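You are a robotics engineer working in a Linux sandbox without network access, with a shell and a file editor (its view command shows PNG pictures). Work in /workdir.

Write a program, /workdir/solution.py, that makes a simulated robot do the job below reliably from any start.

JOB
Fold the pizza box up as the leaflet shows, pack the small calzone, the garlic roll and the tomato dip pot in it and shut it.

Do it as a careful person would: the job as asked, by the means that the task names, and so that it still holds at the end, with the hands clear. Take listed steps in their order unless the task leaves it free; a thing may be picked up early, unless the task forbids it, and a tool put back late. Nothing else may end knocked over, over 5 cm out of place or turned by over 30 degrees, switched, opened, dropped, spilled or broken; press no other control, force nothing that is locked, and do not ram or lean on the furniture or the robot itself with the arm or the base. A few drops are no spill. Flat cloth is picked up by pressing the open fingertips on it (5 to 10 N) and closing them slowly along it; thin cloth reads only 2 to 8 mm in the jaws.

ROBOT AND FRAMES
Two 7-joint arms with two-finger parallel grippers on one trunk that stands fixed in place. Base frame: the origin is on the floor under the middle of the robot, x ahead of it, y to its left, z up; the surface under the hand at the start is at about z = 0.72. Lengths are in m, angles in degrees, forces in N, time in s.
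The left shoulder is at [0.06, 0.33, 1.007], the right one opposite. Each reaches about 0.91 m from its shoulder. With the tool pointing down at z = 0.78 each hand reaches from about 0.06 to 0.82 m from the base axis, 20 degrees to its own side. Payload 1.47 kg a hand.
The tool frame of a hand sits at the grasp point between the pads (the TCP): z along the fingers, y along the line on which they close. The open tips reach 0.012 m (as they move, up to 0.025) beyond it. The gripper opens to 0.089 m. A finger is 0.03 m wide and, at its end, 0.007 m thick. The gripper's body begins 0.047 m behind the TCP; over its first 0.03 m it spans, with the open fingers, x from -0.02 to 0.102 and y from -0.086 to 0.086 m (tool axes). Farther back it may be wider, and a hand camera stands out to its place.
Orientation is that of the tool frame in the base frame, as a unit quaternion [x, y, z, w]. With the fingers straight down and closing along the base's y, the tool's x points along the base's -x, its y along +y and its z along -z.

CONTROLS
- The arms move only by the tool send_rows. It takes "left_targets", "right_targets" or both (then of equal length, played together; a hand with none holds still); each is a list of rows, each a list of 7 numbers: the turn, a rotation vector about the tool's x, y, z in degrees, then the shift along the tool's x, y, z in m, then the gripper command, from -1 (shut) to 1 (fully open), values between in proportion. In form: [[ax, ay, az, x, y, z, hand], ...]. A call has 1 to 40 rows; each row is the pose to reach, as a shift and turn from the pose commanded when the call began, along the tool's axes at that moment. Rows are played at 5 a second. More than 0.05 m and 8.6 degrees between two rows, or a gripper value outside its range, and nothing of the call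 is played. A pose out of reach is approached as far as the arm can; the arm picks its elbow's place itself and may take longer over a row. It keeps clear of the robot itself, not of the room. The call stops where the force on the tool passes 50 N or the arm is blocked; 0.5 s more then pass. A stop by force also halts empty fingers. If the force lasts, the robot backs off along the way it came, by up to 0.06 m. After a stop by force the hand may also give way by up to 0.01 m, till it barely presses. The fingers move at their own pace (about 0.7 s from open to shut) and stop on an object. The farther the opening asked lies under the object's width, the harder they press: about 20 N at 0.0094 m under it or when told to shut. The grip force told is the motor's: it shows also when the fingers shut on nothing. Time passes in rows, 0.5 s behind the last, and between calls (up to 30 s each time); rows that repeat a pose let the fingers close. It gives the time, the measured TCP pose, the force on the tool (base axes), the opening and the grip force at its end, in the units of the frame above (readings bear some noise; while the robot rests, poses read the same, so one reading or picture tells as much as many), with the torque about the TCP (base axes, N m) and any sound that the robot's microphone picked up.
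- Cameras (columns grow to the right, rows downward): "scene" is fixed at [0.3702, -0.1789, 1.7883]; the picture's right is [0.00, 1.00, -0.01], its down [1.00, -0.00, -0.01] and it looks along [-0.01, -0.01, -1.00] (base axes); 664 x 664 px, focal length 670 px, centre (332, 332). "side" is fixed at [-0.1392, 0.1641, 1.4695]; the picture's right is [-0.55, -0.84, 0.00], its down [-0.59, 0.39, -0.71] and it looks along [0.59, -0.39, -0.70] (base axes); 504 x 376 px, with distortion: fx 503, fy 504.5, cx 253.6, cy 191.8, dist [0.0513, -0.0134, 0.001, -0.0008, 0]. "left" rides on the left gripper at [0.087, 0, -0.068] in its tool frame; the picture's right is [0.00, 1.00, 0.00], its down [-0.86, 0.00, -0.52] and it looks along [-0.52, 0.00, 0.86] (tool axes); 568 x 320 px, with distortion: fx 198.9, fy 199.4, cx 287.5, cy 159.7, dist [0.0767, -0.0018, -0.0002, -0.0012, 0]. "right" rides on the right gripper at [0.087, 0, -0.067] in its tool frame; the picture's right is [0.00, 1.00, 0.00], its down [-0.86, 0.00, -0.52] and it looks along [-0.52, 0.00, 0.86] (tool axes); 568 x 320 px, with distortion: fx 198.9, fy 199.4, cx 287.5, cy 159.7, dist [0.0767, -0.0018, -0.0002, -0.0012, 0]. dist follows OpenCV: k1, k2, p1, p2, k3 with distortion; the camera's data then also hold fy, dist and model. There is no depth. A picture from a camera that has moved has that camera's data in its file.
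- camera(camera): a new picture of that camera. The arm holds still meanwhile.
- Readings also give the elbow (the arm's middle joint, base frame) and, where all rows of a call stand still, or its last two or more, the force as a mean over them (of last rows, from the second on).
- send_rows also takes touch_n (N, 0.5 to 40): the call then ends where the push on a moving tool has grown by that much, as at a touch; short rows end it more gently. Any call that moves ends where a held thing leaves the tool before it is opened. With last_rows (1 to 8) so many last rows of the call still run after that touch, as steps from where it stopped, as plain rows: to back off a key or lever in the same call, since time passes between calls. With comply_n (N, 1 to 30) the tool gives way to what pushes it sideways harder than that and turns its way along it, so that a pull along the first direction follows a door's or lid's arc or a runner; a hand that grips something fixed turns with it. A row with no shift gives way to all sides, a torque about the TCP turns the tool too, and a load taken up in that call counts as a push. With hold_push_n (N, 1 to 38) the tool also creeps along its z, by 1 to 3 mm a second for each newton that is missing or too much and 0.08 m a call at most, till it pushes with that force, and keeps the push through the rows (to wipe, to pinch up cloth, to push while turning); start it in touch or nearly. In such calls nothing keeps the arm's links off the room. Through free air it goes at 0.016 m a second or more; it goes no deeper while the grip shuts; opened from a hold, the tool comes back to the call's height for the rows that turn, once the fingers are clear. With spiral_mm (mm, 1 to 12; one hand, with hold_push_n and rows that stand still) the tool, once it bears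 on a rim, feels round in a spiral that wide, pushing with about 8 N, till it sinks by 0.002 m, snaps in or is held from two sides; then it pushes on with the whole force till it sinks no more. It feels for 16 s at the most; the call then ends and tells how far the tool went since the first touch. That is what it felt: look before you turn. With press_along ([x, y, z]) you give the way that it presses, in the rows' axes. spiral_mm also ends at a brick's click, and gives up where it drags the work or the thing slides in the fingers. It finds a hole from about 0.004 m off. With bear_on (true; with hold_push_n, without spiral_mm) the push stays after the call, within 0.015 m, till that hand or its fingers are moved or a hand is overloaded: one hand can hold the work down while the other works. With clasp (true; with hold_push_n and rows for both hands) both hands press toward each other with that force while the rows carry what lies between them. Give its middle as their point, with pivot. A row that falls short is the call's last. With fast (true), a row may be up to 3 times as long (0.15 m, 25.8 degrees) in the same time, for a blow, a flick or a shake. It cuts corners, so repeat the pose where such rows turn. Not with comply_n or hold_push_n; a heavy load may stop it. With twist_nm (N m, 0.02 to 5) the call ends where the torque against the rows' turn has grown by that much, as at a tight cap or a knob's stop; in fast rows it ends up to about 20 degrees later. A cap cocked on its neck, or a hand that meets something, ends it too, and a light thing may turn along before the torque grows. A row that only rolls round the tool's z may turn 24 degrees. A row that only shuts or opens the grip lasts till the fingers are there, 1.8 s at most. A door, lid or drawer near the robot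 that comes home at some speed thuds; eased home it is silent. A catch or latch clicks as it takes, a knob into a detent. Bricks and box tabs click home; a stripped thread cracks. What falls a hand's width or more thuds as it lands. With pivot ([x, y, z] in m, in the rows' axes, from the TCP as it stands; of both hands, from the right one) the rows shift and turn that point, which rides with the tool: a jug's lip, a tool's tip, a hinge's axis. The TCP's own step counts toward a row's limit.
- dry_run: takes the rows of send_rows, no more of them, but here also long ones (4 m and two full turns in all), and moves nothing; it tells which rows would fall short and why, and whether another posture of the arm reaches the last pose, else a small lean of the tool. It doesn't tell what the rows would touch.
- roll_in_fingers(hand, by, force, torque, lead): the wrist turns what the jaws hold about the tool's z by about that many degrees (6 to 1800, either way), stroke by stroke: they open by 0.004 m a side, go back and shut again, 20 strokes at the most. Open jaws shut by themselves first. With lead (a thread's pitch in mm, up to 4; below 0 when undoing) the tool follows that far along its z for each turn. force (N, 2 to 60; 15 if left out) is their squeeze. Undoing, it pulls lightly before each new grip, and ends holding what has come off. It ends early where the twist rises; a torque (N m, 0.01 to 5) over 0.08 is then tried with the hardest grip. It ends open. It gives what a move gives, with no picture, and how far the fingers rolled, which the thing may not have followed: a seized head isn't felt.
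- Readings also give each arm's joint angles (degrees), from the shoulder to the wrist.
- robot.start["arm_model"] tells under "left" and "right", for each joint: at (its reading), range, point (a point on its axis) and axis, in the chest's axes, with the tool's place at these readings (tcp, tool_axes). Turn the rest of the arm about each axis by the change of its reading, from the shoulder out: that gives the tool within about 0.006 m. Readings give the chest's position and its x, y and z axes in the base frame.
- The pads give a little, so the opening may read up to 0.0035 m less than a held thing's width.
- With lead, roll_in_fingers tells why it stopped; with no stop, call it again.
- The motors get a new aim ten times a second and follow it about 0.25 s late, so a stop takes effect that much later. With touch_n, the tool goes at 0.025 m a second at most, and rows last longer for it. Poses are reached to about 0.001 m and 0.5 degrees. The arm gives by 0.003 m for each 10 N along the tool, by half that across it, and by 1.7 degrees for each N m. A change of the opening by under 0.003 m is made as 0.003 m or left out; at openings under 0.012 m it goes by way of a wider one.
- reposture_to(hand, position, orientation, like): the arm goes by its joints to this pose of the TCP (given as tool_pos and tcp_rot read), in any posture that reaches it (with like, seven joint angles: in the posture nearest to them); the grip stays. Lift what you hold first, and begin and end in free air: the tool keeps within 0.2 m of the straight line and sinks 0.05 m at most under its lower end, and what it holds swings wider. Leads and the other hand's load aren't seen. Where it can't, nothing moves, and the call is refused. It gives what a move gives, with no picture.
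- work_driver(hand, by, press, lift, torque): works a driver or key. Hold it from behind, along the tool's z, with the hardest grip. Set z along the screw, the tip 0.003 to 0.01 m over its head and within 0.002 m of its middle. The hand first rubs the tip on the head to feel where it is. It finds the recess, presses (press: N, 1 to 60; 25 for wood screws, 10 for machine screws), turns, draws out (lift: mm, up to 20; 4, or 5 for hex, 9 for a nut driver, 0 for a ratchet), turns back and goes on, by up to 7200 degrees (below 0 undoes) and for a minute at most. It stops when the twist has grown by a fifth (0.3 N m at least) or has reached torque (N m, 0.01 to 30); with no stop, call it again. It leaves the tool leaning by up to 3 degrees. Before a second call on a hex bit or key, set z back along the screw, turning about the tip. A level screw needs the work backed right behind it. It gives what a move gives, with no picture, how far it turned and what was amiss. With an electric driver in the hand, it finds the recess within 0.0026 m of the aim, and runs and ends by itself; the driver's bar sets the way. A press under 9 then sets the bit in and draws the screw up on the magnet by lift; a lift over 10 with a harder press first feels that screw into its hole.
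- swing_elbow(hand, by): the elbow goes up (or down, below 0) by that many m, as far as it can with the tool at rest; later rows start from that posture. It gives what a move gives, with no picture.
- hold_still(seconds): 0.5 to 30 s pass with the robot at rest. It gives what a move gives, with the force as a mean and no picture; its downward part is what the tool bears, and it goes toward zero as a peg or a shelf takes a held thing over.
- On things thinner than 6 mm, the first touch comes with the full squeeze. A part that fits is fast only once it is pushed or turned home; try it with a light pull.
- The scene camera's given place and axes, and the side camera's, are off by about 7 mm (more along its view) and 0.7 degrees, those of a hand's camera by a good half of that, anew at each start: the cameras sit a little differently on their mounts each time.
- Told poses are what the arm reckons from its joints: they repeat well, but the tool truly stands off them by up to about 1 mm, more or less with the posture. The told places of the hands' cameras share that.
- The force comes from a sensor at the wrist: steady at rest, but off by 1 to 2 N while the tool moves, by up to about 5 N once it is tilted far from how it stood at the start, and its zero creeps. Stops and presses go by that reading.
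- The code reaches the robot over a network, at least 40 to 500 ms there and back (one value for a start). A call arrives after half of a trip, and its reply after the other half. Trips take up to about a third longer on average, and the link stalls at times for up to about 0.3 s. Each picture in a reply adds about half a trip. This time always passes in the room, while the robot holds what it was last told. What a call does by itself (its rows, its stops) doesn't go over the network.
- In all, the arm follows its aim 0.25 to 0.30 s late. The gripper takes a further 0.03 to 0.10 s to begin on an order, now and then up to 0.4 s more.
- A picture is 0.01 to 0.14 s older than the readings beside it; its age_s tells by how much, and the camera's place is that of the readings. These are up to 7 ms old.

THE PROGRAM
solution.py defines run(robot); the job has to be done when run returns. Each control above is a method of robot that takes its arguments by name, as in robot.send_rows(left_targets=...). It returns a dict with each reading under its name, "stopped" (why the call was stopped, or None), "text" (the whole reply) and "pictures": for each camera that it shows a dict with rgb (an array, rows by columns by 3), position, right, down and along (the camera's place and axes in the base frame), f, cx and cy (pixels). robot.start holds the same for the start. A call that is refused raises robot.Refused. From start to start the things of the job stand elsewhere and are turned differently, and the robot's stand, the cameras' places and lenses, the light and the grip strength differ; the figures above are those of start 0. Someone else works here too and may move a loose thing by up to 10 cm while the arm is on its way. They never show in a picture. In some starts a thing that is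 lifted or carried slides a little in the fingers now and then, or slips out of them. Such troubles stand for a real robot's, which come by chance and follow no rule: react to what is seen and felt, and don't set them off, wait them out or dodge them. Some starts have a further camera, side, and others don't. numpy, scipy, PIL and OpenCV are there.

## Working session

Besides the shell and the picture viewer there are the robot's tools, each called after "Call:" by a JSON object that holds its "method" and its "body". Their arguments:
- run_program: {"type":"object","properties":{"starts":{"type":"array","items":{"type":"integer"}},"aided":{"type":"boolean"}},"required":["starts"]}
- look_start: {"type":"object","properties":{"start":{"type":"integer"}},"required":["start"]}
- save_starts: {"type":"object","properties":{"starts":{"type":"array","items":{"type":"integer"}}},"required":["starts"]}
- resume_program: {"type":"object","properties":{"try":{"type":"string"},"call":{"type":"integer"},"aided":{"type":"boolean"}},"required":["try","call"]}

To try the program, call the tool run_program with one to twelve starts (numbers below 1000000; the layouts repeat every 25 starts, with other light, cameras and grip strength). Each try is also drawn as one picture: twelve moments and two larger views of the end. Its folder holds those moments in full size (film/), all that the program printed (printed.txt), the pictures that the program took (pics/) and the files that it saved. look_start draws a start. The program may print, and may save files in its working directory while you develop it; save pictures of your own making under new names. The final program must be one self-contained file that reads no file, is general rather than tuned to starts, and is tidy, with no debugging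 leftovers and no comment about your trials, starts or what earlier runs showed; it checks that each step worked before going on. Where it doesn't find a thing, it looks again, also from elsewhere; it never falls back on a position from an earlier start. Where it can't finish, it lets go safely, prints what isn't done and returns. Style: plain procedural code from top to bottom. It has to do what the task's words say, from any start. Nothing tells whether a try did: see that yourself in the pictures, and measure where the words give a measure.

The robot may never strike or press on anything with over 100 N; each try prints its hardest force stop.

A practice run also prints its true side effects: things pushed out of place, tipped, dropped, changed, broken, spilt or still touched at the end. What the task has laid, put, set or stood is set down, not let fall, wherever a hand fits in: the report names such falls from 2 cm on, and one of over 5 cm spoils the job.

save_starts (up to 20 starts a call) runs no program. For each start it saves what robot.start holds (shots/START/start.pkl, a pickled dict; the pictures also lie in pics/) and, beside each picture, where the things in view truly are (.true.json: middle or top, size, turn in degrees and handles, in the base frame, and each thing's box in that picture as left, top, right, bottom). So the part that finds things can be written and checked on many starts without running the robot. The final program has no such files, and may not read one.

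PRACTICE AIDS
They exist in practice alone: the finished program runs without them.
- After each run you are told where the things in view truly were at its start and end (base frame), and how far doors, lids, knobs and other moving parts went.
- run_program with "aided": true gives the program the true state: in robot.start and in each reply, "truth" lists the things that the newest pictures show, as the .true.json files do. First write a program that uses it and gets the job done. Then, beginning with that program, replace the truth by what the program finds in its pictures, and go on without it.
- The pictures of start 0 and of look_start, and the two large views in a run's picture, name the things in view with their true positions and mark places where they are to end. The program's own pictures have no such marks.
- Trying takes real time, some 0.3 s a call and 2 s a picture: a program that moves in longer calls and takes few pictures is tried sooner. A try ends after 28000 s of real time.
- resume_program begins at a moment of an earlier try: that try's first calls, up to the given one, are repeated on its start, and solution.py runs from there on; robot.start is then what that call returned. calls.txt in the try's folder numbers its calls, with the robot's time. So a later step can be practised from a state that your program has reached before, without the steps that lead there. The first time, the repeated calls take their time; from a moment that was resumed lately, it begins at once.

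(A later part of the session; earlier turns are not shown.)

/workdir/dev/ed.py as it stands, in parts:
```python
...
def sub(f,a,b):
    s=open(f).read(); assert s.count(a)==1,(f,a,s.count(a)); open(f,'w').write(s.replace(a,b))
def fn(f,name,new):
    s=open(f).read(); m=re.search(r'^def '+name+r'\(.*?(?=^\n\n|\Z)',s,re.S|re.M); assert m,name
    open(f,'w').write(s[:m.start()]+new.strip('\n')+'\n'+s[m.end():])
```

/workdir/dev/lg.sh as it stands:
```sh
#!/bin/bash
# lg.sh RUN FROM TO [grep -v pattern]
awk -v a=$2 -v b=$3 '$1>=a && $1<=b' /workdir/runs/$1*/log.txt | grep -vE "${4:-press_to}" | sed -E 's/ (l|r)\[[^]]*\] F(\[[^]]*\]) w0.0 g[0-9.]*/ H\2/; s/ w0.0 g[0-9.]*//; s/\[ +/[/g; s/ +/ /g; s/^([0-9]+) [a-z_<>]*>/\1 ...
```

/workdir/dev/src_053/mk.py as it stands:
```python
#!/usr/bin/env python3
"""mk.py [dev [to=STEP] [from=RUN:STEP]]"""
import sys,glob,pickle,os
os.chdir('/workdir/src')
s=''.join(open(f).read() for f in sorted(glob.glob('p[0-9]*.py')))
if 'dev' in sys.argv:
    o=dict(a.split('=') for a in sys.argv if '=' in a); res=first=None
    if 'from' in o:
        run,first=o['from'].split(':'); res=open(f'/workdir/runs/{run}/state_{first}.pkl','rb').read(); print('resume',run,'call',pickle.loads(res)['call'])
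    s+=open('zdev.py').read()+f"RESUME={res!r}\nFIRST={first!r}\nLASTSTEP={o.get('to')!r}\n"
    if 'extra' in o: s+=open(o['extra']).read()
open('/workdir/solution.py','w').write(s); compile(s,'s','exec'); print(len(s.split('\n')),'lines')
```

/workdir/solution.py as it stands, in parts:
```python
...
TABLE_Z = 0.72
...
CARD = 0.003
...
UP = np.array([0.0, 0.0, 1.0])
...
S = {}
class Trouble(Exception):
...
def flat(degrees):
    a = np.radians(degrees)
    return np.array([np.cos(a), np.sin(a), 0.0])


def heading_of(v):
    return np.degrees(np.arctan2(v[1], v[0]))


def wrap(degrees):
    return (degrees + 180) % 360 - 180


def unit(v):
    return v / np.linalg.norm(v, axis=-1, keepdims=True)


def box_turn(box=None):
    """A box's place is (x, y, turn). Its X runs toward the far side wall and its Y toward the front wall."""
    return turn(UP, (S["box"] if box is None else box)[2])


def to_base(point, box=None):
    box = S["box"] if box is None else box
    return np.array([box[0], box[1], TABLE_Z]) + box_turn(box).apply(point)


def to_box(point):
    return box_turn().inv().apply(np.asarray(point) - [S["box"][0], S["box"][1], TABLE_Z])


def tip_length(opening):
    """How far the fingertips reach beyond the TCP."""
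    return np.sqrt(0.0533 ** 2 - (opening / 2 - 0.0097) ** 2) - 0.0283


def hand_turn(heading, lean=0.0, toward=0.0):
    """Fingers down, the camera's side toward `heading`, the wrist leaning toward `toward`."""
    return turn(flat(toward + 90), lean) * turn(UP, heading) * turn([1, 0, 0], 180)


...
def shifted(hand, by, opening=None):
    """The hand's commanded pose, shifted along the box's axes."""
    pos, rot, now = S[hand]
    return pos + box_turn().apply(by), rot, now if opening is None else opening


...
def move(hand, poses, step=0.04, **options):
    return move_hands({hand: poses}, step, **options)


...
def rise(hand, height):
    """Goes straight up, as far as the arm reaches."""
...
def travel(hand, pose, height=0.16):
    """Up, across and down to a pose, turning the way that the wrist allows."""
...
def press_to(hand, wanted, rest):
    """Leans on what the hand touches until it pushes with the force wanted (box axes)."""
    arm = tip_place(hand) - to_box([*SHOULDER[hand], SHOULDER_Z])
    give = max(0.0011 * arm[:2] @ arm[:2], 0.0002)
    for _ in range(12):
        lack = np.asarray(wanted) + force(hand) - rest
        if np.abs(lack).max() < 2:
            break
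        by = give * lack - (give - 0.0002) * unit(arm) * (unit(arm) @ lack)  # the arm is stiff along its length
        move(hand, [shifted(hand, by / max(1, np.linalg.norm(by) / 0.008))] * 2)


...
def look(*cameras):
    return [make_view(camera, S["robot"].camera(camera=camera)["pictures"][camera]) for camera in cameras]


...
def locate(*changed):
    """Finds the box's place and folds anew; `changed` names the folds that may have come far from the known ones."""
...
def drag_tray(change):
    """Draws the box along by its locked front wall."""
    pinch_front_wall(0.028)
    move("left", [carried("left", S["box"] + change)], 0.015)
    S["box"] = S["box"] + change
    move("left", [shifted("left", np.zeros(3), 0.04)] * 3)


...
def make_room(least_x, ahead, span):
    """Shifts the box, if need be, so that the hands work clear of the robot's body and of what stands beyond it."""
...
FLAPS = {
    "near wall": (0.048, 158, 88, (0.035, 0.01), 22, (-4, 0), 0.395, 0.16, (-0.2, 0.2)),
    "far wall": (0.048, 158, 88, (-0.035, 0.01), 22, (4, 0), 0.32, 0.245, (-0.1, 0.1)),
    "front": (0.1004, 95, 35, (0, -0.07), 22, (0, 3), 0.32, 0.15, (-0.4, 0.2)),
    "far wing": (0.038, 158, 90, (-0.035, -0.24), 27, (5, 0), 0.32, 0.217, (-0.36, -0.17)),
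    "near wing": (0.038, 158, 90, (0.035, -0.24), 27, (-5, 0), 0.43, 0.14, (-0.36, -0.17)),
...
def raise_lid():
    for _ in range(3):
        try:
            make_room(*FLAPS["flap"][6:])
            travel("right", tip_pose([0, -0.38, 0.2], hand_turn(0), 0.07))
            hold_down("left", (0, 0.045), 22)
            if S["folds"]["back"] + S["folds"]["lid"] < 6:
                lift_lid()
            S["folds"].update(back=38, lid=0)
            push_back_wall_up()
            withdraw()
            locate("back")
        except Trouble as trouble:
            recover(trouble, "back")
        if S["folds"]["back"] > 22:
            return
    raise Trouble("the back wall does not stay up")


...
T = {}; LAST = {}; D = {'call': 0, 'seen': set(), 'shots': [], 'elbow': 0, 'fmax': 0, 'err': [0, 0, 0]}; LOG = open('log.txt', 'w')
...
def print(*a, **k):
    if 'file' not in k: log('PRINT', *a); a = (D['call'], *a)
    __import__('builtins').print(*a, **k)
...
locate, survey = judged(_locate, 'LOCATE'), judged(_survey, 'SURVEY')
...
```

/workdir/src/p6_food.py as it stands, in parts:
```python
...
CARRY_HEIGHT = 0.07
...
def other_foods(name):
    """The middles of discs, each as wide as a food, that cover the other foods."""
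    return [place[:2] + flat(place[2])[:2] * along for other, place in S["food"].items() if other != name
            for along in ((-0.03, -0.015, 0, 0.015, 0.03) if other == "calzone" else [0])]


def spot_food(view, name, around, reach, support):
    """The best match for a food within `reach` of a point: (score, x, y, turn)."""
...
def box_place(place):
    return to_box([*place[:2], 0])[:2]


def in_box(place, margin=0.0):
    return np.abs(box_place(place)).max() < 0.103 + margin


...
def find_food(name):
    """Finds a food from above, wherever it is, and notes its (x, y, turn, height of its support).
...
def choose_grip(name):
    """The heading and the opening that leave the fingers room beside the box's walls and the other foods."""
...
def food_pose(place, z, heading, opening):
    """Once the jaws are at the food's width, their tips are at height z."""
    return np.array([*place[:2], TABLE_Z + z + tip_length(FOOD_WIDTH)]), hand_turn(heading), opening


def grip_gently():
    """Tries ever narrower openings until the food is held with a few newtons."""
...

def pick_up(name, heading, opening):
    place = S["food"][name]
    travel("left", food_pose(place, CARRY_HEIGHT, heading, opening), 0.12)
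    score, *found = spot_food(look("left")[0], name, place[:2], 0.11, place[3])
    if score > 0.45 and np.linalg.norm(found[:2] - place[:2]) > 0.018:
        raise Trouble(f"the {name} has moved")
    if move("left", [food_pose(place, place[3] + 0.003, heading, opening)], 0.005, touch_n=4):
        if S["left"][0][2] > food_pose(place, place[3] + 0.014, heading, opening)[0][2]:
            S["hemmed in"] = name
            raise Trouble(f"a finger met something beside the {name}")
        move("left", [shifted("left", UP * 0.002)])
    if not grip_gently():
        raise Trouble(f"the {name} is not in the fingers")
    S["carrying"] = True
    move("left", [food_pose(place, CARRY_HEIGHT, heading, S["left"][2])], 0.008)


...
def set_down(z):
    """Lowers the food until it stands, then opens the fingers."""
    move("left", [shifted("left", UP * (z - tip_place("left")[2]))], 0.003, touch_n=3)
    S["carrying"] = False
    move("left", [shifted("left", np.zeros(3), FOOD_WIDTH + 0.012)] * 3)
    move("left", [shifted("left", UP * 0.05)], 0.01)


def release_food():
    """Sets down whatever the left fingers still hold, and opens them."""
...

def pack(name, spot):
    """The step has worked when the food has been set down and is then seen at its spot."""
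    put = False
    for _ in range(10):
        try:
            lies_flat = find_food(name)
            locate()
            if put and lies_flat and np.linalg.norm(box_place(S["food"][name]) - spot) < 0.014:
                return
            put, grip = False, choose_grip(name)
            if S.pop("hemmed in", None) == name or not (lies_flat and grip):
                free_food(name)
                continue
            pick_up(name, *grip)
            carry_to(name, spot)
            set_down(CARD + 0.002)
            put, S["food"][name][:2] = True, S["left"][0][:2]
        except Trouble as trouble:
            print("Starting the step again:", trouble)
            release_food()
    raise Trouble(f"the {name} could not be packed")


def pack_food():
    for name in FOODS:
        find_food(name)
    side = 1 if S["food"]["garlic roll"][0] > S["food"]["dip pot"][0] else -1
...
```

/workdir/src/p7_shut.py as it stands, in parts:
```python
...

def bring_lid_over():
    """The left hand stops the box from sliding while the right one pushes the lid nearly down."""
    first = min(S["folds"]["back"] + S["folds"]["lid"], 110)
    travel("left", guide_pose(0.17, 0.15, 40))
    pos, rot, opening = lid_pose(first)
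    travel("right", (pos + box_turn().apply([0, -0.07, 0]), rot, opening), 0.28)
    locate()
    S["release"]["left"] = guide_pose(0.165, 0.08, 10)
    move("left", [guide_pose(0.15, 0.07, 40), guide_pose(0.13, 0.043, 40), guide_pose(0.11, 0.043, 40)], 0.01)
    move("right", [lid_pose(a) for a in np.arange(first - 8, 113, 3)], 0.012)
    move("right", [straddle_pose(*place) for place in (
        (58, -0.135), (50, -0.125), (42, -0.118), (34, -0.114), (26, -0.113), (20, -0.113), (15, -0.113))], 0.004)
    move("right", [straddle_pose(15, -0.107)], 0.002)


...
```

```bash
cd /workdir/src; cat p2_model.py p3_vis.py
```

```text
# ---------------------------------------------------------------- the box's shape


def mirrored(outline):
    return outline + [(-x, y) for x, y in outline[::-1]]


def make_panels():
    """name: (parent, a point of the crease, the heading out from it, outline), all as on the flat blank."""
    panels = {
        "base": (None, (0, 0), 0, mirrored([(0.1015, -0.1065), (0.1015, 0.1066)])),
        "front": ("base", (0, 0.1066), 90, mirrored([(0.1, 0.1066), (0.1, 0.1547)])),
        "top": ("front", (0, 0.1547), 90, mirrored([(0.0975, 0.1547), (0.0975, 0.1613)])),
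        "inner": ("top", (0, 0.1613), 90, mirrored([(0.0975, 0.1613), (0.096, 0.207)])),
        "back": ("base", (0, -0.1065), -90, mirrored([(0.1, -0.1545), (0.1, -0.1065)])),
        "lid": ("back", (0, -0.1545), -90, mirrored([(0.097, -0.358), (0.097, -0.1545)])),
        "flap": ("lid", (0, -0.358), -90, mirrored([(0.0805, -0.3975), (0.0925, -0.358)]))}
    for name, sign in (("far", 1), ("near", -1)):
        wall, out = name + " wall", 90 - 90 * sign
        for panel, parent, crease, heading, outline in (
                (wall, "base", (0.1015, 0), out,
                 [(0.1015, -0.1032), (0.1495, -0.1032), (0.1495, 0.1032), (0.1015, 0.1032)]),
                (name + " front ear", wall, (0.125, 0.1032), 90,
                 [(0.1045, 0.1032), (0.147, 0.1032), (0.147, 0.1425), (0.1375, 0.1625), (0.1045, 0.1625)]),
                (name + " back ear", wall, (0.125, -0.1032), -90,
                 [(0.1045, -0.1032), (0.147, -0.1032), (0.147, -0.139), (0.138, -0.159), (0.1045, -0.159)]),
                (name + " tab", "inner", (0, 0.207), 90, [(0.036, 0.207), (0.074, 0.207), (0.073, 0.21), (0.037, 0.21)]),
                (name + " wing", "lid", (0.097, -0.245), out,
                 [(0.097, -0.1595), (0.107, -0.163), (0.1195, -0.175), (0.1295, -0.19), (0.1365, -0.204),
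                  (0.1365, -0.335), (0.097, -0.351)])):
            panels[panel] = (parent, (sign * crease[0], crease[1]), heading, [(sign * x, y) for x, y in outline])
    return panels


PANELS = make_panels()
LOCKED = {"front": 90, "top": 87, "inner": 92, "far front ear": 90, "near front ear": 90}
TABLE, BROWN, WHITE = range(3)
TINTS = np.array([[0.25, 0.15], [-0.16, 0.29], [0.01, 0.02]])


def panel_frames(box, folds):
    """For each panel the turn and shift that take its points from the flat blank to the base frame."""
    frames = {"base": (box_turn(box).as_matrix(), np.array([box[0], box[1], TABLE_Z]))}
    for name, (parent, crease, out, _) in PANELS.items():
        if parent:
            rot, shift = frames[parent]
            fold, pivot = turn(flat(out - 90), folds[name]).as_matrix(), np.array([*crease, CARD / 2])
            frames[name] = rot @ fold, shift + rot @ (pivot - fold @ pivot)
    return frames


def panel_sides(name):
    corners = np.array(PANELS[name][3], float)
    runs = np.roll(corners, -1, axis=0) - corners
    normals = runs[:, ::-1] * [1, -1] / np.linalg.norm(runs, axis=1)[:, None]
    return corners, runs, normals * np.sign(np.sum(normals * (corners - corners.mean(0)), axis=1))[:, None]


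def cast(origin, rays, frames):
    """What each ray meets first: its colour, the ray's length there and the panel's number (-1: the table)."""
    colour, which = np.full(len(rays), TABLE), np.full(len(rays), -1)
    depth = np.full(len(rays), np.inf)
    for number, name in enumerate(PANELS):
        rot, shift = frames[name]
        corners, _, normals = panel_sides(name)
        planes = np.vstack([-UP, UP, np.pad(normals, ((0, 0), (0, 1)))])
        gaps = np.r_[0, CARD, np.sum(normals * corners, axis=1)] - planes @ ((origin - shift) @ rot)
        rates = rays @ rot @ planes.T
        lengths = gaps / np.where(np.abs(rates) < 1e-9, 1e-9, rates)
        entries = np.where(rates < 0, lengths, -np.inf)
        entry = entries.max(1)
        hit = (entry > 0) & (entry < np.where(rates < 0, np.inf, lengths).min(1)) & (entry < depth)
        depth[hit], which[hit] = entry[hit], number
        colour[hit] = np.where(entries[hit].argmax(1) == 0, WHITE, BROWN)
    return colour, depth, which


# ---------------------------------------------------------------- fitting the box to pictures


def tint(rgb):
    """Green over red and green over blue, as logarithms: shade changes them little."""
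    logs = np.log(rgb + 4)
    return logs[..., 1:2] - logs[..., ::2]


def arm_balls(hand, with_gripper):
    """Balls (middle, radius) that together cover one arm."""
    pos, rot = measured(hand)
    elbow, cuff = np.array(S["reply"][hand + "_elbow"]), pos + rot.apply([0, 0, -0.24])
    wrist = cuff + 0.076 * unit(np.append(SHOULDER[hand] - cuff[:2], 0))
    chain = [np.append(SHOULDER[hand], TABLE_Z), np.append(SHOULDER[hand], SHOULDER_Z), elbow, wrist]
    balls = [(p, 0.07) for a, b in zip(chain, chain[1:]) for p in np.linspace(a, b, 7)]
    if with_gripper:
        balls += [(pos + rot.apply([0, y, -0.075]), 0.04) for y in (-0.05, 0, 0.05)]
        balls += [(pos + rot.apply([0, 0, -z]), 0.065) for z in (0.13, 0.18, 0.24)]
    return balls


def make_view(camera, picture):
    left, _, right = np.linalg.svd([picture["right"], picture["down"], picture["along"]])
    rgb = np.asarray(picture["rgb"], np.float32)
    coarse = cv2.blur(rgb, (5, 5))[::4, ::4]
    tints = tint(coarse)
    green = (tints[..., 0] > 0.02) & (tints.sum(-1) > 0.28)
    if green.sum() > 200:
        S["light", camera] = np.median(tints[green], axis=0) - TINTS[TABLE], np.median(coarse[green][:, 1])
    view = {"camera": camera, "axes": left @ right, "origin": np.array(picture["position"], float),
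            "dist": picture.get("dist", np.zeros(5)), "middle": np.array([picture["cx"], picture["cy"]]) - 0.5,
            "focal": np.array([picture["f"], picture.get("fy", picture["f"])]),
            "light": S.get(("light", camera), (np.zeros(2), 90.0))}
    shown = np.ones(rgb.shape[:2], np.uint8)
    for centre, radius in [ball for hand in SIDE for ball in arm_balls(hand, hand != camera)]:
        sight = centre - view["origin"]
        if sight @ view["axes"][2] > radius:
            u = unit(np.cross(sight, view["axes"][1]))
            rim = [centre + radius * (x * u + y * unit(np.cross(sight, u))) for x, y, _ in map(flat, range(0, 360, 30))]
            cv2.fillPoly(shown, [pixels(view, slopes(view, np.array(rim))).astype(np.int32)], 0)
    if camera in SIDE:
        shown[int(0.9 * len(shown)):] = 0
    view["rgb"] = rgb * shown[..., None]
    return view


def camera_pose(view, mount=None):
    """The camera's place and axes, set right by what is known of how it sits on its mount."""
    mount = S["mount"][view["camera"]] if mount is None else mount
    return view["origin"] + mount[:3] @ view["axes"], turn(mount[3:], 1).as_matrix() @ view["axes"]


def slopes(view, points, mount=None):
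    """The sight lines to points, as x and y over depth in the camera's axes."""
    origin, axes = camera_pose(view, mount)
    local = (points - origin) @ axes.T
    return local[..., :2] / np.maximum(local[..., 2:], 1e-4)


def pixels(view, slope):
    k1, k2, p1, p2, k3 = view["dist"]
    x, y = np.moveaxis(np.clip(slope, -2, 2), -1, 0)
    r = x * x + y * y
    scale = 1 + k1 * r + k2 * r ** 2 + k3 * r ** 3
    bent = np.stack([x * scale + 2 * p1 * x * y + p2 * (r + 2 * x * x),
                     y * scale + p1 * (r + 2 * y * y) + 2 * p2 * x * y], -1)
    return bent * view["focal"] + view["middle"]


def sample(view, slope):
    """The picture's colours along a grid of sight lines; black where the picture tells nothing."""
    return cv2.remap(view["rgb"], pixels(view, slope).astype(np.float32), None, cv2.INTER_LINEAR)


def likeness(view, rgb):
    """How much each colour looks like the table, the card's brown inside and its white outside (0 to 1)."""
    shade, brightness = view["light"]
    gaps = np.sum((tint(rgb)[..., None, :] - shade - TINTS) ** 2, axis=-1)
    odds = np.exp(-gaps / 0.02) * (rgb[..., 1:2] > np.array([0.15, 0.3, 0.8]) * brightness)
    odds[..., WHITE] += 1e-9
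    whole = odds.sum(-1, keepdims=True) + np.exp(-gaps[..., WHITE:] / 0.02) * (rgb[..., 1:2] <= 0.8 * brightness)
    return odds / (whole + 0.004)


def expected(view, slope, frames):
    origin, axes = camera_pose(view)
    rays = np.concatenate([slope, np.ones_like(slope[..., :1])], -1).reshape(-1, 3) @ axes
    return cast(origin, rays, frames)[0].reshape(slope.shape[:-1])


def edge_samples():
    rows = []
    for number, name in enumerate(PANELS):
        for corner, run in zip(*panel_sides(name)[:2]):
            count = int(np.linalg.norm(run) / 0.006) + 1
            rows += [[number, *(corner + run * (i + 0.5) / count), z, *unit(run), 0]
                     for i in range(count) for z in (0, CARD)]
    rows = np.array(rows)
    return rows[:, 0].astype(int), rows[:, 1:4], rows[:, 4:]


EDGES = edge_samples()


def edge_points(frames, chosen, ahead=0.0):
    panel, point, run = (part[chosen] for part in EDGES)
    rots, shifts = (np.array([frames[name][i] for name in PANELS])[panel] for i in (0, 1))
    return np.einsum("nij,nj->ni", rots, point + ahead * run) + shifts


def match_edges(view, frames, span):
    """Looks for the box's edges within `span` pixels of where they should be.
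    Returns the samples found, their sight lines and normals, and how many could have been found."""
    chosen = np.arange(len(EDGES[0]))
    slope = slopes(view, edge_points(frames, chosen))
    normal = unit((slopes(view, edge_points(frames, chosen, 0.001)) - slope)[:, ::-1] * [1, -1] + 1e-12)
    def across(offsets):
        return slope[chosen, None] + normal[chosen, None] * np.asarray(offsets)[..., None] / view["focal"][0]
    chosen = chosen[sample(view, across([-4, 0, 4])).min((1, 2)) > 0]
    if len(chosen):
        c = expected(view, across([-3.5, -1.5, -0.3, 0.3, 1.5, 3.5]), frames).T
        clear = (c[0] == c[1]) & (c[2] != c[3]) & (c[4] == c[5]) & (c[1] != c[4])
        chosen, before, after = chosen[clear], c[1][clear], c[4][clear]
    if not len(chosen):
        return chosen, slope[chosen], normal[chosen], 0
    rows, offsets = np.arange(len(chosen)), np.arange(-span - 4, span + 5)
    like = cv2.blur(likeness(view, sample(view, across(offsets))), (4, 1))
    score = np.minimum(like[rows, 2:-6, before], like[rows, 7:-1, after])
    best = (score - 0.15 * np.abs(offsets[4:-4]) / span).argmax(1)
    rgb = sample(view, across(offsets[best + 4][:, None] + np.arange(-4, 5)))
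    middle, change = (TINTS[before] + TINTS[after]) / 2 + view["light"][0], TINTS[before] - TINTS[after]
    level = np.sum((tint(rgb) - middle[:, None]) * change[:, None], axis=-1) * rgb.mean(-1)
    high, low = level[:, :2].mean(1, keepdims=True), level[:, -2:].mean(1, keepdims=True)
    fine = np.clip((level[:, 2:-2] - low) / np.maximum(high - low, 1e-6), -0.2, 1.2).sum(1) - 2.5
    found = score[rows, best] > 0.6
    target = across((offsets[best + 4] + fine)[:, None])[:, 0]
    plain = like[:, [span + 1, span + 7]].sum(-1).min(1) > 0.4  # neither side shows something foreign
    return chosen[found], target[found], normal[chosen][found], np.sum(found | plain)


def fit_box(views, loose, spans=(10, 4, 3), calibrate=False):
    """Fits the box's place, the folds in `loose` (name: doubt in degrees) and, if asked, the cameras' mounts
    to the edges in the views. Returns the share of edges that fit and the doubt left in place (m) and turn."""
    cameras = sorted({view["camera"] for view in views}) if calibrate else []
    prior = np.r_[S["box"], [S["folds"][name] for name in loose], np.zeros(6 * len(cameras))]
    doubt = np.r_[0.05, 0.05, 10, list(loose.values()), ([0.005] * 3 + [0.6] * 3) * len(cameras)]
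    def state(change):
        values = prior + change * doubt
        mounts = dict(zip(cameras, values[3 + len(loose):].reshape(-1, 6)))
        return values[:3], {**S["folds"], **dict(zip(loose, values[3:]))}, {**S["mount"], **mounts}
    def misses(change):
        box, folds, mounts = state(change)
        frames = panel_frames(box, folds)
        return np.concatenate([
            np.sum((slopes(view, edge_points(frames, chosen), mounts[view["camera"]]) - target) * normal, axis=1)
            * view["focal"][0] for view, (chosen, target, normal, _) in zip(views, matches)])
    change = np.zeros(len(prior))
    for span in spans:
        matches = [match_edges(view, panel_frames(S["box"], S["folds"]), span) for view in views]
        miss = misses(change)
        rates = np.stack([(misses(change + step) - miss) / 0.001 for step in np.eye(len(change)) * 0.001], 1)
        step = np.zeros(len(change))
        for scale in np.geomspace(span, 0.8, 8):
            weights = 0.25 / (1 + ((miss + rates @ step) / scale) ** 2) ** 2
            stiffness = (rates.T * weights) @ rates + np.eye(len(change))
            step = -np.linalg.solve(stiffness, (rates.T * weights) @ miss + change)
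        change += step
        S["box"], S["folds"], S["mount"] = state(change)
    left = np.sqrt(np.diag(np.linalg.inv(stiffness))) * doubt
    return np.sum(np.abs(misses(change)) < 1.5) / max(sum(m[3] for m in matches), 1), left[:2].max(), left[2]


def table_grid(xs, ys, z=0.0):
    x, y = np.meshgrid(xs, ys, indexing="ij")
    return np.stack([x, y, np.full_like(x, TABLE_Z + z)], -1)


def search_box(views, reach, yaws):
    """Tries every place within `reach` (x, y) of the last known one and each of the turns; takes the best."""
    cell = 0.005
    xs, ys = (S["box"][i] + cell * np.arange(-int(half / cell), int(half / cell) + 1)
              for i, half in enumerate(np.add(reach, [0.33, 0.44])))
    dx, dy = (int(r / cell) for r in reach)
    grids = [slopes(view, table_grid(xs, ys)) for view in views]
    likes = [likeness(view, sample(view, grid)).astype(np.float32) for view, grid in zip(views, grids)]
    best = -np.inf, S["box"]
    for yaw in yaws:
        frames, score = panel_frames([*S["box"][:2], yaw], S["folds"]), 0
        for view, grid, like in zip(views, grids, likes):
            colours = expected(view, grid[dx:-dx, dy:-dy], frames)
            near = cv2.dilate((colours != TABLE).astype(np.uint8), np.ones((9, 9), np.uint8))
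            pattern = np.array([[1, -1, 0], [-1, 1, -0.5], [-1, -0.5, 0.5]])[colours] * near[..., None]
            score = score + cv2.matchTemplate(like, pattern.astype(np.float32), cv2.TM_CCORR)
        i, j = np.unravel_index(score.argmax(), score.shape)
        if score[i, j] > best[0]:
            best = score[i, j], S["box"] * [1, 1, 0] + [(i - dx) * cell, (j - dy) * cell, yaw]
    S["box"] = best[1]


def scan_fold(views, name, angles):
    """Sets one fold to the angle at which the box looks most like the pictures."""
    family = [name]
    for child, (parent, *_) in PANELS.items():
        if parent in family:
            family.append(child)
    chosen = np.flatnonzero(np.isin(EDGES[0], [list(PANELS).index(member) for member in family]))[::5]
    tries = [panel_frames(S["box"], {**S["folds"], name: angle}) for angle in angles]
    swept = np.vstack([edge_points(frames, chosen) for frames in tries])
    scores = -0.02 * np.abs(np.asarray(angles) - S["folds"][name])
    for view in views:
        slope = np.clip(slopes(view, swept), [-1.3, -0.8], [1.3, 0.8])
        low, high = slope.min(0) - 0.01, slope.max(0) + 0.01
        pitch = max(np.sqrt(np.prod(high - low) / 2500), 1.5 / view["focal"][0])
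        grid = np.stack(np.meshgrid(*map(np.arange, low, high, [pitch] * 2)), -1)
        like = likeness(view, sample(view, grid))
        known = like.sum(-1) > 0.3
        for i, frames in enumerate(tries if known.any() else []):
            scores[i] += like[known][np.arange(known.sum()), expected(view, grid[known], frames)].sum()
    S["folds"][name] = float(angles[scores.argmax()])
```

```bash
cd /workdir; ls runs | tail -8; W=200 dev/lg.sh 056 660 680 "zzzz"; grep -n "PRINT" runs/056*/log.txt | cut -c1-160
```

```text
054_start1
054_start12
054_start2
054_start5
054_start7
054_start9
055_start5
056_start0
660 pinch_front_wall l*[-72.5 103.2 33.1] F[0.3 0.7 0.4] w29.7 
661 pinch_front_wall l*[-72.5 103.3 33.1] F[0.4 0.7 0.4] w9.7 g19.6 
662 drag_tray l*[-72.6 63. 33.2] F[0.7 0.8 0.3] w9.7 g19.7 
663 drag_tray l*[-72.8 103.2 33.1] F[0.4 0.8 0.4] w29.7 
664 rise l*[-72.7 103.3 135.5] F[0.4 0.6 0.2] w29.7 j[32 15 22 115 -7 52 58] 
665 travel l*[-31.4 211.7 267.4] F[0.4 0.7 0. ] w88.8 j[23 -3 18 115 1 68 40] back=32
666 SPOT calzone 0.70 [0.443 0.025 4. ] 0.012 err[3. 0.] z0.028 yaw-91.0 tilt77
667 travel l*[-29.7 210.4 157.8] F[0.6 0.8 0.5] w88.8 j[24 4 18 126 -2 50 42] 
668 SPOT calzone 0.69 [0.441 0.025 12. ] 0.012 err[1. 0.] z0.028 yaw-91.0 tilt77
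668 SPOT calzone 0.69 [0.441 0.025 12. ] 0.012 err[1. 0.] z0.028 yaw-91.0 tilt77
671 LOCATE [0.436 -0.186 -0.097] [0.94] err[0.1 0.5 -0.1] 0.5s
671 PRINT free calzone [0.004 0.211]
672 travel l*[2. 216.1 75. ] F[0.2 0.6 0.1] j[23 16 16 124 -6 41 43] 
673 free_food l*[1.5 214.8 47.4] F[0.6 0.8 0.4] 
674 free_food l*[7.9 202.9 47.2] F[0.4 0.7 -0.1] w0.0 
674 ! stopped in row 9 (left hand): the force on the tool passed its limit at 50 N (the readings are from after the stop); the commanded pose is now the measured one
674 PRINT Starting the step again: a move was cut short: stopped in row 9 (left hand): the force on the tool passed its limit at 50 N (the readings are from after the stop); the commanded pose is now 
675 rise l*[8.2 202.7 135.9] F[0.3 0.7 0.1] w0.0 j[23 11 17 119 -4 50 42] 
676 travel l*[-30.6 210. 268.4] F[0.6 0.9 -0.2] w88.8 j[23 -3 18 114 1 68 41] 
677 SPOT calzone 0.86 [0.447 -0.009 184. ] 0.012 err[5. 2.] z0.016 yaw-88.0 tilt0
678 travel l*[-25.2 177.5 157.5] F[0.5 0.6 0.6] w88.8 j[25 9 19 120 -4 52 47] 
679 SPOT calzone 0.81 [0.449 -0.011 184. ] 0.012 err[7. 0.] z0.016 yaw-88.0 tilt0
679 SPOT calzone 0.81 [0.449 -0.011 184. ] 0.012 err[7. 0.] z0.016 yaw-88.0 tilt0
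41:591 PRINT Starting the step again: drop calzone 0.125 -> [  3. 128.  28.] yaw -88.0 tilt 77
49:599 PRINT free calzone [0.005 0.13 ]
94:646 PRINT Starting the step again: the calzone is not in the fingers
103:655 PRINT free calzone [0.004 0.17 ]
117:671 PRINT free calzone [0.004 0.211]
122:674 PRINT Starting the step again: a move was cut short: stopped in row 9 (left hand): the force on the tool passed its limit at 50 N (the readings are from
160:715 PRINT Starting the step again: drop calzone 0.11 -> [ -6. 158.  14.] yaw 83.0 tilt 173
188:746 PRINT Starting the step again: drop calzone 0.1 -> [ 9. 62. 31.] yaw -94.0 tilt 72
196:754 PRINT free calzone [0.005 0.063]
226:787 PRINT Starting the step again: drop calzone 0.09 -> [-2. 55. 17.] yaw 99.0 tilt 161
234:795 PRINT free calzone [-0.007  0.059]
245:806 PRINT free calzone [-0.008  0.053]
256:817 PRINT free calzone [-0.005  0.057]
267:828 PRINT free calzone [-0.008  0.052]
278:839 PRINT free calzone [-0.008  0.05 ]
289:850 PRINT free calzone [-0.006  0.054]
300:861 PRINT free calzone [-0.007  0.054]
311:872 PRINT free calzone [-0.008  0.055]
322:883 PRINT free calzone [-0.008  0.047]
333:894 PRINT free calzone [-0.008  0.053]
344:905 PRINT free calzone [-0.009  0.047]
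355:916 PRINT free calzone [-0.009  0.053]
385:949 PRINT Starting the step again: drop calzone 0.075 -> [23. 65. 17.] yaw 94.0 tilt 173
393:957 PRINT free calzone [0.019 0.065]
404:968 PRINT free calzone [0.019 0.063]
409:971 PRINT Stopped: the calzone could not be packed. Not done: pack the food
```

```bash
cd /workdir; ls runs/056_start0 | grep -v "pkl" | head -20; grep -n "674" runs/056_start0/calls.txt | head; grep -h SPOT runs/056_start0/log.txt runs/054*/log.txt runs/052*/log.txt | awk '{ $1=""; print }' | sed -E 's/\[[^]]*\] (0\.[0-9]+) err/\1 err/' | sort | uniq | awk '{print}' | cut -c1-80 | awk 'NR%2==0' | head -90
```

```text
calls.txt
film
film.png
log.txt
pics
printed.txt
solution.py
445:445 674.9 s send_rows
674:674 993.4 s send_rows
 SPOT calzone 0.67 0.012 err[2. 0.] z0.028 yaw-88.0 tilt77
 SPOT calzone 0.70 0.012 err[1. 0.] z0.028 yaw-91.0 tilt77
 SPOT calzone 0.73 0.012 err[5. 0.] z0.029 yaw-91.0 tilt72
 SPOT calzone 0.75 0.012 err[15. 0.] z0.016 yaw-88.0 tilt0
 SPOT calzone 0.76 0.012 err[3. 0.] z0.029 yaw-91.0 tilt72
 SPOT calzone 0.79 0.003 err[-4. 0.] z0.031 yaw-94.0 tilt72
 SPOT calzone 0.82 0.003 err[-3. 4.] z0.017 yaw101.0 tilt161
 SPOT calzone 0.82 0.003 err[-4. 4.] z0.017 yaw99.0 tilt161
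 SPOT calzone 0.83 0.003 err[-5. 3.] z0.017 yaw106.0 tilt161
 SPOT calzone 0.83 0.003 err[-5. 4.] z0.017 yaw107.0 tilt161
 SPOT calzone 0.83 0.012 err[-0. -3.] z0.028 yaw-82.0 tilt0
 SPOT calzone 0.84 0.003 err[-5. 3.] z0.017 yaw103.0 tilt161
 SPOT calzone 0.86 0.012 err[3. 0.] z0.019 yaw-90.0 tilt0
 SPOT calzone 0.86 0.012 err[5. 2.] z0.016 yaw-88.0 tilt0
 SPOT calzone 0.87 0.003 err[-3. 1.] z0.017 yaw104.0 tilt173
 SPOT calzone 0.87 0.003 err[-4. 0.] z0.017 yaw103.0 tilt173
 SPOT calzone 0.87 0.012 err[ 6. -3.] z0.028 yaw-107.0 tilt0
 SPOT calzone 0.87 0.012 err[1. 1.] z0.019 yaw90.0 tilt0
 SPOT calzone 0.88 0.003 err[-2. 2.] z0.017 yaw98.0 tilt173
 SPOT calzone 0.88 0.012 err[ 5. -2.] z0.019 yaw-92.0 tilt0
 SPOT calzone 0.88 0.012 err[1. 1.] z0.019 yaw90.0 tilt0
 SPOT calzone 0.88 0.012 err[7. 0.] z0.028 yaw-84.0 tilt0
 SPOT calzone 0.89 0.012 err[ 4. -2.] z0.019 yaw-90.0 tilt0
 SPOT calzone 0.89 0.012 err[-1. 5.] z0.017 yaw106.0 tilt161
 SPOT calzone 0.89 0.012 err[2. 6.] z0.023 yaw89.0 tilt18
 SPOT calzone 0.89 0.012 err[3. 1.] z0.028 yaw106.0 tilt0
 SPOT calzone 0.90 0.003 err[ 7. -2.] z0.019 yaw-92.0 tilt0
 SPOT calzone 0.90 0.012 err[ 2. -1.] z0.028 yaw-107.0 tilt0
 SPOT calzone 0.90 0.012 err[-1. 4.] z0.017 yaw101.0 tilt161
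 SPOT calzone 0.90 0.012 err[-1. 4.] z0.017 yaw107.0 tilt161
 SPOT calzone 0.90 0.012 err[-2. 4.] z0.017 yaw99.0 tilt161
 SPOT calzone 0.90 0.012 err[-3. 4.] z0.017 yaw107.0 tilt161
 SPOT calzone 0.91 0.012 err[ 2. -3.] z0.028 yaw-82.0 tilt0
 SPOT calzone 0.91 0.012 err[-1. 0.] z0.017 yaw100.0 tilt173
 SPOT calzone 0.91 0.012 err[-1. 1.] z0.017 yaw104.0 tilt173
 SPOT calzone 0.91 0.012 err[-1. 4.] z0.017 yaw104.0 tilt161
 SPOT calzone 0.91 0.012 err[-2. 0.] z0.017 yaw98.0 tilt173
 SPOT calzone 0.91 0.012 err[-3. 3.] z0.017 yaw103.0 tilt161
 SPOT calzone 0.91 0.012 err[2. 2.] z0.014 yaw83.0 tilt173
 SPOT calzone 0.92 0.003 err[ 3. -2.] z0.019 yaw-92.0 tilt0
 SPOT calzone 0.92 0.012 err[ 1. -2.] z0.028 yaw-84.0 tilt0
 SPOT calzone 0.92 0.012 err[ 2. -3.] z0.028 yaw-82.0 tilt0
 SPOT calzone 0.92 0.012 err[-0. 0.] z0.017 yaw94.0 tilt173
 SPOT calzone 0.92 0.012 err[-1. -1.] z0.028 yaw106.0 tilt0
 SPOT calzone 0.92 0.012 err[-1. 1.] z0.017 yaw94.0 tilt173
 SPOT calzone 0.92 0.012 err[1. 2.] z0.017 yaw100.0 tilt173
 SPOT calzone 0.93 0.003 err[ 2. -2.] z0.019 yaw-90.0 tilt0
 SPOT calzone 0.93 0.012 err[-0. 2.] z0.014 yaw83.0 tilt173
 SPOT calzone 0.93 0.012 err[-1. 1.] z0.017 yaw100.0 tilt173
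 SPOT calzone 0.93 0.012 err[-1. 1.] z0.017 yaw94.0 tilt173
 SPOT calzone 0.93 0.012 err[4. 1.] z0.028 yaw-107.0 tilt0
 SPOT calzone 0.93 0.012 err[5. 3.] z0.028 yaw90.0 tilt0
 SPOT dip pot 0.41 0.012 err[ 273. -135.] z0.028 yaw-107.0 tilt0
 SPOT dip pot 0.83 0.012 err[3. 1.] z0.019 yaw-58.0 tilt0
 SPOT dip pot 0.85 0.012 err[ 1. -2.] z0.019 yaw151.0 tilt0
 SPOT dip pot 0.87 0.012 err[ 2. -0.] z0.019 yaw0.0 tilt0
 SPOT dip pot 0.87 0.012 err[3. 1.] z0.019 yaw-58.0 tilt0
 SPOT dip pot 0.88 0.012 err[ 2. -1.] z0.028 yaw-84.0 tilt0
 SPOT dip pot 0.88 0.012 err[-0. -2.] z0.028 yaw-82.0 tilt0
 SPOT dip pot 0.88 0.012 err[3. 1.] z0.028 yaw-107.0 tilt0
 SPOT dip pot 0.89 0.003 err[-0. -0.] z0.019 yaw0.0 tilt0
 SPOT dip pot 0.89 0.003 err[1. 1.] z0.019 yaw-58.0 tilt0
 SPOT dip pot 0.89 0.012 err[ 2. -1.] z0.028 yaw-84.0 tilt0
 SPOT dip pot 0.89 0.012 err[-0. -2.] z0.028 yaw-82.0 tilt0
 SPOT dip pot 0.89 0.012 err[2. 1.] z0.028 yaw-84.0 tilt0
 SPOT dip pot 0.91 0.012 err[ 0. -2.] z0.028 yaw106.0 tilt0
 SPOT garlic roll 0.57 0.012 err[-3. -1.] z0.028 yaw98.0 tilt0
 SPOT garlic roll 0.88 0.012 err[-0. -1.] z0.028 yaw96.0 tilt0
 SPOT garlic roll 0.89 0.012 err[-0. -1.] z0.028 yaw96.0 tilt0
 SPOT garlic roll 0.89 0.012 err[0. 0.] z0.019 yaw33.0 tilt0
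 SPOT garlic roll 0.90 0.012 err[ 1. -1.] z0.019 yaw42.0 tilt0
 SPOT garlic roll 0.90 0.012 err[-1. -1.] z0.028 yaw-74.0 tilt0
 SPOT garlic roll 0.90 0.012 err[1. 1.] z0.028 yaw73.0 tilt0
 SPOT garlic roll 0.91 0.003 err[-2. 0.] z0.019 yaw33.0 tilt0
 SPOT garlic roll 0.91 0.012 err[ 1. -1.] z0.019 yaw11.0 tilt0
 SPOT garlic roll 0.91 0.012 err[-1. -1.] z0.019 yaw-124.0 tilt0
 SPOT garlic roll 0.91 0.012 err[1. 1.] z0.028 yaw73.0 tilt0
 SPOT garlic roll 0.92 0.003 err[-1. 1.] z0.019 yaw11.0 tilt0
 SPOT garlic roll 0.92 0.012 err[ 1. -1.] z0.028 yaw98.0 tilt0
 SPOT garlic roll 0.92 0.012 err[-3. -1.] z0.028 yaw-74.0 tilt0
 SPOT garlic roll 0.93 0.012 err[ 1. -1.] z0.028 yaw98.0 tilt0
```

```bash
cd /workdir; cp -r src dev/src_056; cat dev/ed.py; python3 - <<'E'
exec(open('/workdir/dev/ed.py').read())
f='p6_food.py'
fn(f,'free_food','''def nudge(start, way, z):
    """Lowers the shut fingertips to height z beside a food, or onto its rim, and pushes it along."""
    def at(height):
        return np.array([*start[:2], TABLE_Z + height + tip_length(0)]), hand_turn(wrap(2 * heading_of(way) + 180) / 2), 0.0
    travel("left", at(0.08), 0.12)
    move("left", [at(z)], 0.002, touch_n=3)
    move("left", [(S["left"][0] + way * 0.04, *S["left"][1:])], 0.002, touch_n=5)
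    move("left", [(S["left"][0] - way * 0.004 + UP * 0.01, *S["left"][1:])], 0.005)


def free_food(name, on_edge):
    """Makes a food ready to be gripped: it is pushed off a wall or off its neighbour, or tipped back onto its base."""
    *place, yaw, support = S["food"][name]
    place = np.array([*place, 0])
    x, y = box_place(place)
    outward = box_turn().apply([0, np.sign(y), 0] if abs(y) > abs(x) else [np.sign(x), 0, 0])
    if in_box(place):
        nudge(place + outward * min(0.038, 0.0875 - max(abs(x), abs(y))), -outward, 0.016)
    elif in_box(place, 0.07) and S["box"][1] > S["lane"] - 0.07:
        drag_tray(outward * -0.04, -0.072 * np.sign(x))
    elif on_edge:
        nudge(place + flat(yaw + 90) * 0.034, flat(yaw - 90), support + 0.036)
    else:
        nearest = min(other_foods(name), key=lambda point: np.linalg.norm(point - place[:2]))
        way = unit(place - [*nearest, 0])
        nudge(place - way * 0.015, way, support + 0.015)
''')
fn(f,'pick_up','''def pick_up(name, heading, opening):
    """Tells whether the fingers got round the food and hold it."""
    place = S["food"][name]
    travel("left", food_pose(place, CARRY_HEIGHT, heading, opening), 0.12)
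    score, *found = spot_food(look("left")[0], name, place[:2], 0.11, place[3])
    if score > 0.45 and np.linalg.norm(found[:2] - place[:2]) > 0.018:
        raise Trouble(f"the {name} has moved")
    if move("left", [food_pose(place, place[3] + 0.003, heading, opening)], 0.005, touch_n=4):
        if S["left"][0][2] > food_pose(place, place[3] + 0.014, heading, opening)[0][2]:
            return False
        move("left", [shifted("left", UP * 0.002)])
    S["carrying"] = grip_gently()
    if S["carrying"]:
        move("left", [food_pose(place, CARRY_HEIGHT, heading, S["left"][2])], 0.008)
    return S["carrying"]
''')
fn(f,'pack','''def pack(name, spot):
    """The step has worked when the food has been set down and is then seen at its spot."""
    put, missed = False, np.inf
    for _ in range(12):
        try:
            whole = find_food(name)
            locate()
            place = S["food"][name][:2].copy()
            if put and whole and np.linalg.norm(box_place(place) - spot) < 0.014:
                return
            put, grip = False, choose_grip(name)
            if not (whole and grip) or np.linalg.norm(place - missed) < 0.008:
                free_food(name, name == "calzone" and grip is not None)
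                missed = np.inf
            elif pick_up(name, *grip):
                carry_to(name, spot)
                set_down(CARD + 0.002)
                put, S["food"][name][:2] = True, S["left"][0][:2]
            else:
                missed = place
                release_food()
        except Trouble as trouble:
            print("Starting the step again:", trouble)
            release_food()
    raise Trouble(f"the {name} could not be packed")
''')
sub('p7_shut.py','''        try:
            bring_lid_over()''','''        try:
            make_room(*FLAPS["flap"][6:])
            bring_lid_over()''')
E
cat > src/x/e2.py <<'E'
DROPS={'calzone':[.125,.10,.09,.075,.06],'garlic roll':[.115,.10,.085],'dip pot':[.115,.10,.085]}
_carry=carry_to
def carry_to(name, spot):
    if DROPS[name]:
        y=DROPS[name].pop(0); locate()
        move("left", [food_pose(to_base([spot[0], y, 0]), CARRY_HEIGHT, S['box'][2]-20*np.sign(spot[0]), S["left"][2])], 0.015)
        S['carrying']=False; move('left',[shifted('left',np.zeros(3),.062)]*3); rise('left',.2); look('left')
        t=T[{'calzone': 'small calzone', 'dip pot': 'tomato dip pot'}.get(name, name)]
        raise Trouble(f"drop {name} {y} -> {(to_box(t['centre'])*1000).round()} yaw {t['yaw']} tilt {t.get('tilt')}")
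    _carry(name, spot)
_free=free_food
def free_food(name,e):
    t=T[{'calzone': 'small calzone', 'dip pot': 'tomato dip pot'}.get(name, name)]
    print('free', name, e, box_place(S['food'][name]).round(3), t.get('tilt')); _free(name,e)
E
cd src; ./mk.py dev from=052_start0:pack_food extra=x/e2.py; sed -i 's/for _ in range(12):\n        try:\n            whole/X/' ../solution.py; python3 - <<'E'
s=open('/workdir/solution.py').read()
a='''    for _ in range(12):
        try:
            whole'''
assert a in s
open('/workdir/solution.py','w').write(s.replace(a,a.replace('12','22')))
E
```

```text
import re,os
os.chdir('/workdir/src')
def sub(f,a,b):
    s=open(f).read(); assert s.count(a)==1,(f,a,s.count(a)); open(f,'w').write(s.replace(a,b))
def fn(f,name,new):
    s=open(f).read(); m=re.search(r'^def '+name+r'\(.*?(?=^\n\n|\Z)',s,re.S|re.M); assert m,name
    open(f,'w').write(s[:m.start()]+new.strip('\n')+'\n'+s[m.end():])
resume 052_start0 call 551
1562 lines
```

Call:
{"method": "resume_program", "body": {"try": "052_start0", "call": 551, "aided": true}}

```text
start 0: the program ran to its end; ended at 1597 s after 609 calls; force stops 0; side effects: calzone was dropped, not set down; small calzone was let fall 5 cm into its place; picture: runs/057_start0/film.png
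truly, at the start (base frame, m): pizza box middle [0.404, -0.229, 0.721], turned 166.0 degrees; small calzone middle [0.524, 0.097, 0.748], turned -84.0 degrees; pizza box inside top [0.404, -0.231, 0.723], turned 166.0 degrees; garlic roll middle [0.405, 0.086, 0.748], turned 96.0 degrees; tomato dip pot middle [0.323, 0.078, 0.748], turned -84.0 degrees; pizza box left side middle [0.526, -0.26, 0.721], turned to 0.0 degrees (shut 90.0, open 0.0); serving board middle [0.44, 0.089, 0.726], turned -84.0 degrees; box leaflet middle [0.797, -0.219, 0.853], turned -76.0 degrees; pizza box left back ear middle [0.494, -0.387, 0.721], turned to 0.0 degrees (shut 90.0, open 0.0); pizza box left front ear middle [0.559, -0.132, 0.721], turned to -0.0 degrees (shut 90.0, open 0.0); pizza box inner wall middle [0.45, -0.05, 0.721], turned to 0.0 degrees (shut 90.0, open 0.0); pizza box back wall middle [0.372, -0.356, 0.721], turned to 0.0 degrees (shut 90.0, open 0.0); pizza box wall top middle [0.444, -0.076, 0.721], turned to -0.0 degrees (shut 90.0, open 0.0); pizza box front wall middle [0.437, -0.103, 0.721], turned to -0.0 degrees (shut 90.0, open 0.0); pizza box right front ear middle [0.316, -0.07, 0.721], turned to -0.0 degrees (shut 90.0, open 0.0); pizza box left lid wing middle [0.453, -0.51, 0.721], turned to 0.0 degrees (shut 90.0, open 0.0)
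truly, at the end (base frame, m): pizza box middle [0.436, -0.189, 0.721], turned 180.0 degrees; small calzone middle [0.457, -0.016, 0.741], turned 117.0 degrees; pizza box inside top [0.436, -0.19, 0.723], turned 180.0 degrees; garlic roll middle [0.414, 0.063, 0.748], turned 97.0 degrees; tomato dip pot middle [0.329, 0.061, 0.748], turned -82.0 degrees; pizza box lid flap middle [0.435, -0.508, 0.873], turned to 60.0 degrees (shut 90.0, open 0.0); pizza box wall top middle [0.437, -0.085, 0.77], turned to 86.0 degrees (shut 90.0, open 0.0); serving board middle [0.449, 0.066, 0.726], turned -83.0 degrees; pizza box front wall middle [0.437, -0.082, 0.746], turned to 89.4 degrees (shut 90.0, open 0.0); pizza box inner wall middle [0.437, -0.089, 0.746], turned to 93.1 degrees (shut 90.0, open 0.0); pizza box left lid wing middle [0.531, -0.416, 0.818], turned to 94.2 degrees (shut 90.0, open 0.0); pizza box lid middle [0.435, -0.422, 0.8], turned to -1.3 degrees (shut 90.0, open 0.0); pizza box right lid wing middle [0.341, -0.415, 0.818], turned to 98.8 degrees (shut 90.0, open 0.0); pizza box left side middle [0.538, -0.189, 0.746], turned to 89.9 degrees (shut 90.0, open 0.0); pizza box right side middle [0.335, -0.188, 0.746], turned to 89.9 degrees (shut 90.0, open 0.0); pizza box back wall middle [0.436, -0.315, 0.735], turned to 32.7 degrees (shut 90.0, open 0.0)
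truly, parts that move: pizza box left side turns from 90 (shut) to 0 (open) degrees: 0 at the start, 0 to 89.9 on the way, 89.9 at the end; pizza box left back ear turns from 90 (shut) to 0 (open) degrees: 0 at the start, 0 to 88.8 on the way, 88.6 at the end; pizza box left front ear turns from 90 (shut) to 0 (open) degrees: -0 at the start, -0 to 89.6 on the way, 89.6 at the end; pizza box inner wall turns from 90 (shut) to 0 (open) degrees: 0 at the start, 0 to 93.7 on the way, 93.1 at the end; pizza box back wall turns from 90 (shut) to 0 (open) degrees: 0 at the start, 0 to 33.7 on the way, 32.7 at the end; pizza box wall top turns from 90 (shut) to 0 (open) degrees: -0 at the start, -0 to 87.8 on the way, 86 at the end; pizza box front wall turns from 90 (shut) to 0 (open) degrees: -0 at the start, -0 to 89.5 on the way, 89.4 at the end; pizza box right front ear turns from 90 (shut) to 0 (open) degrees: -0 at the start, -0 to -0 on the way, -0 at the end
585 Starting the step again: a move was cut short: stopped in row 6 (left hand): the held thing left the tool; the commanded pose is now the measured one
616 Starting the step again: drop calzone 0.125 -> [ -2. 127.  28.] yaw -91.0 tilt 76
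624 free calzone False [-0.002  0.13 ] 76
680 free calzone True [0.001 0.169] 72
736 free calzone True [0.002 0.209] 72
788 free calzone False [-0.003  0.211] 78
880 free calzone True [0.012 0.203] 113
904 Starting the step again: drop calzone 0.1 -> [ 12. 188.  21.] yaw 111.0 tilt 113
952 free calzone True [0.011 0.186] 113
1004 free calzone True [0.014 0.184] 113
1056 free calzone True [0.018 0.18 ] 113
1108 free calzone True [0.02  0.178] 113
1153 Stopped: the calzone could not be packed. Not done: pack the food; shut the lid
```

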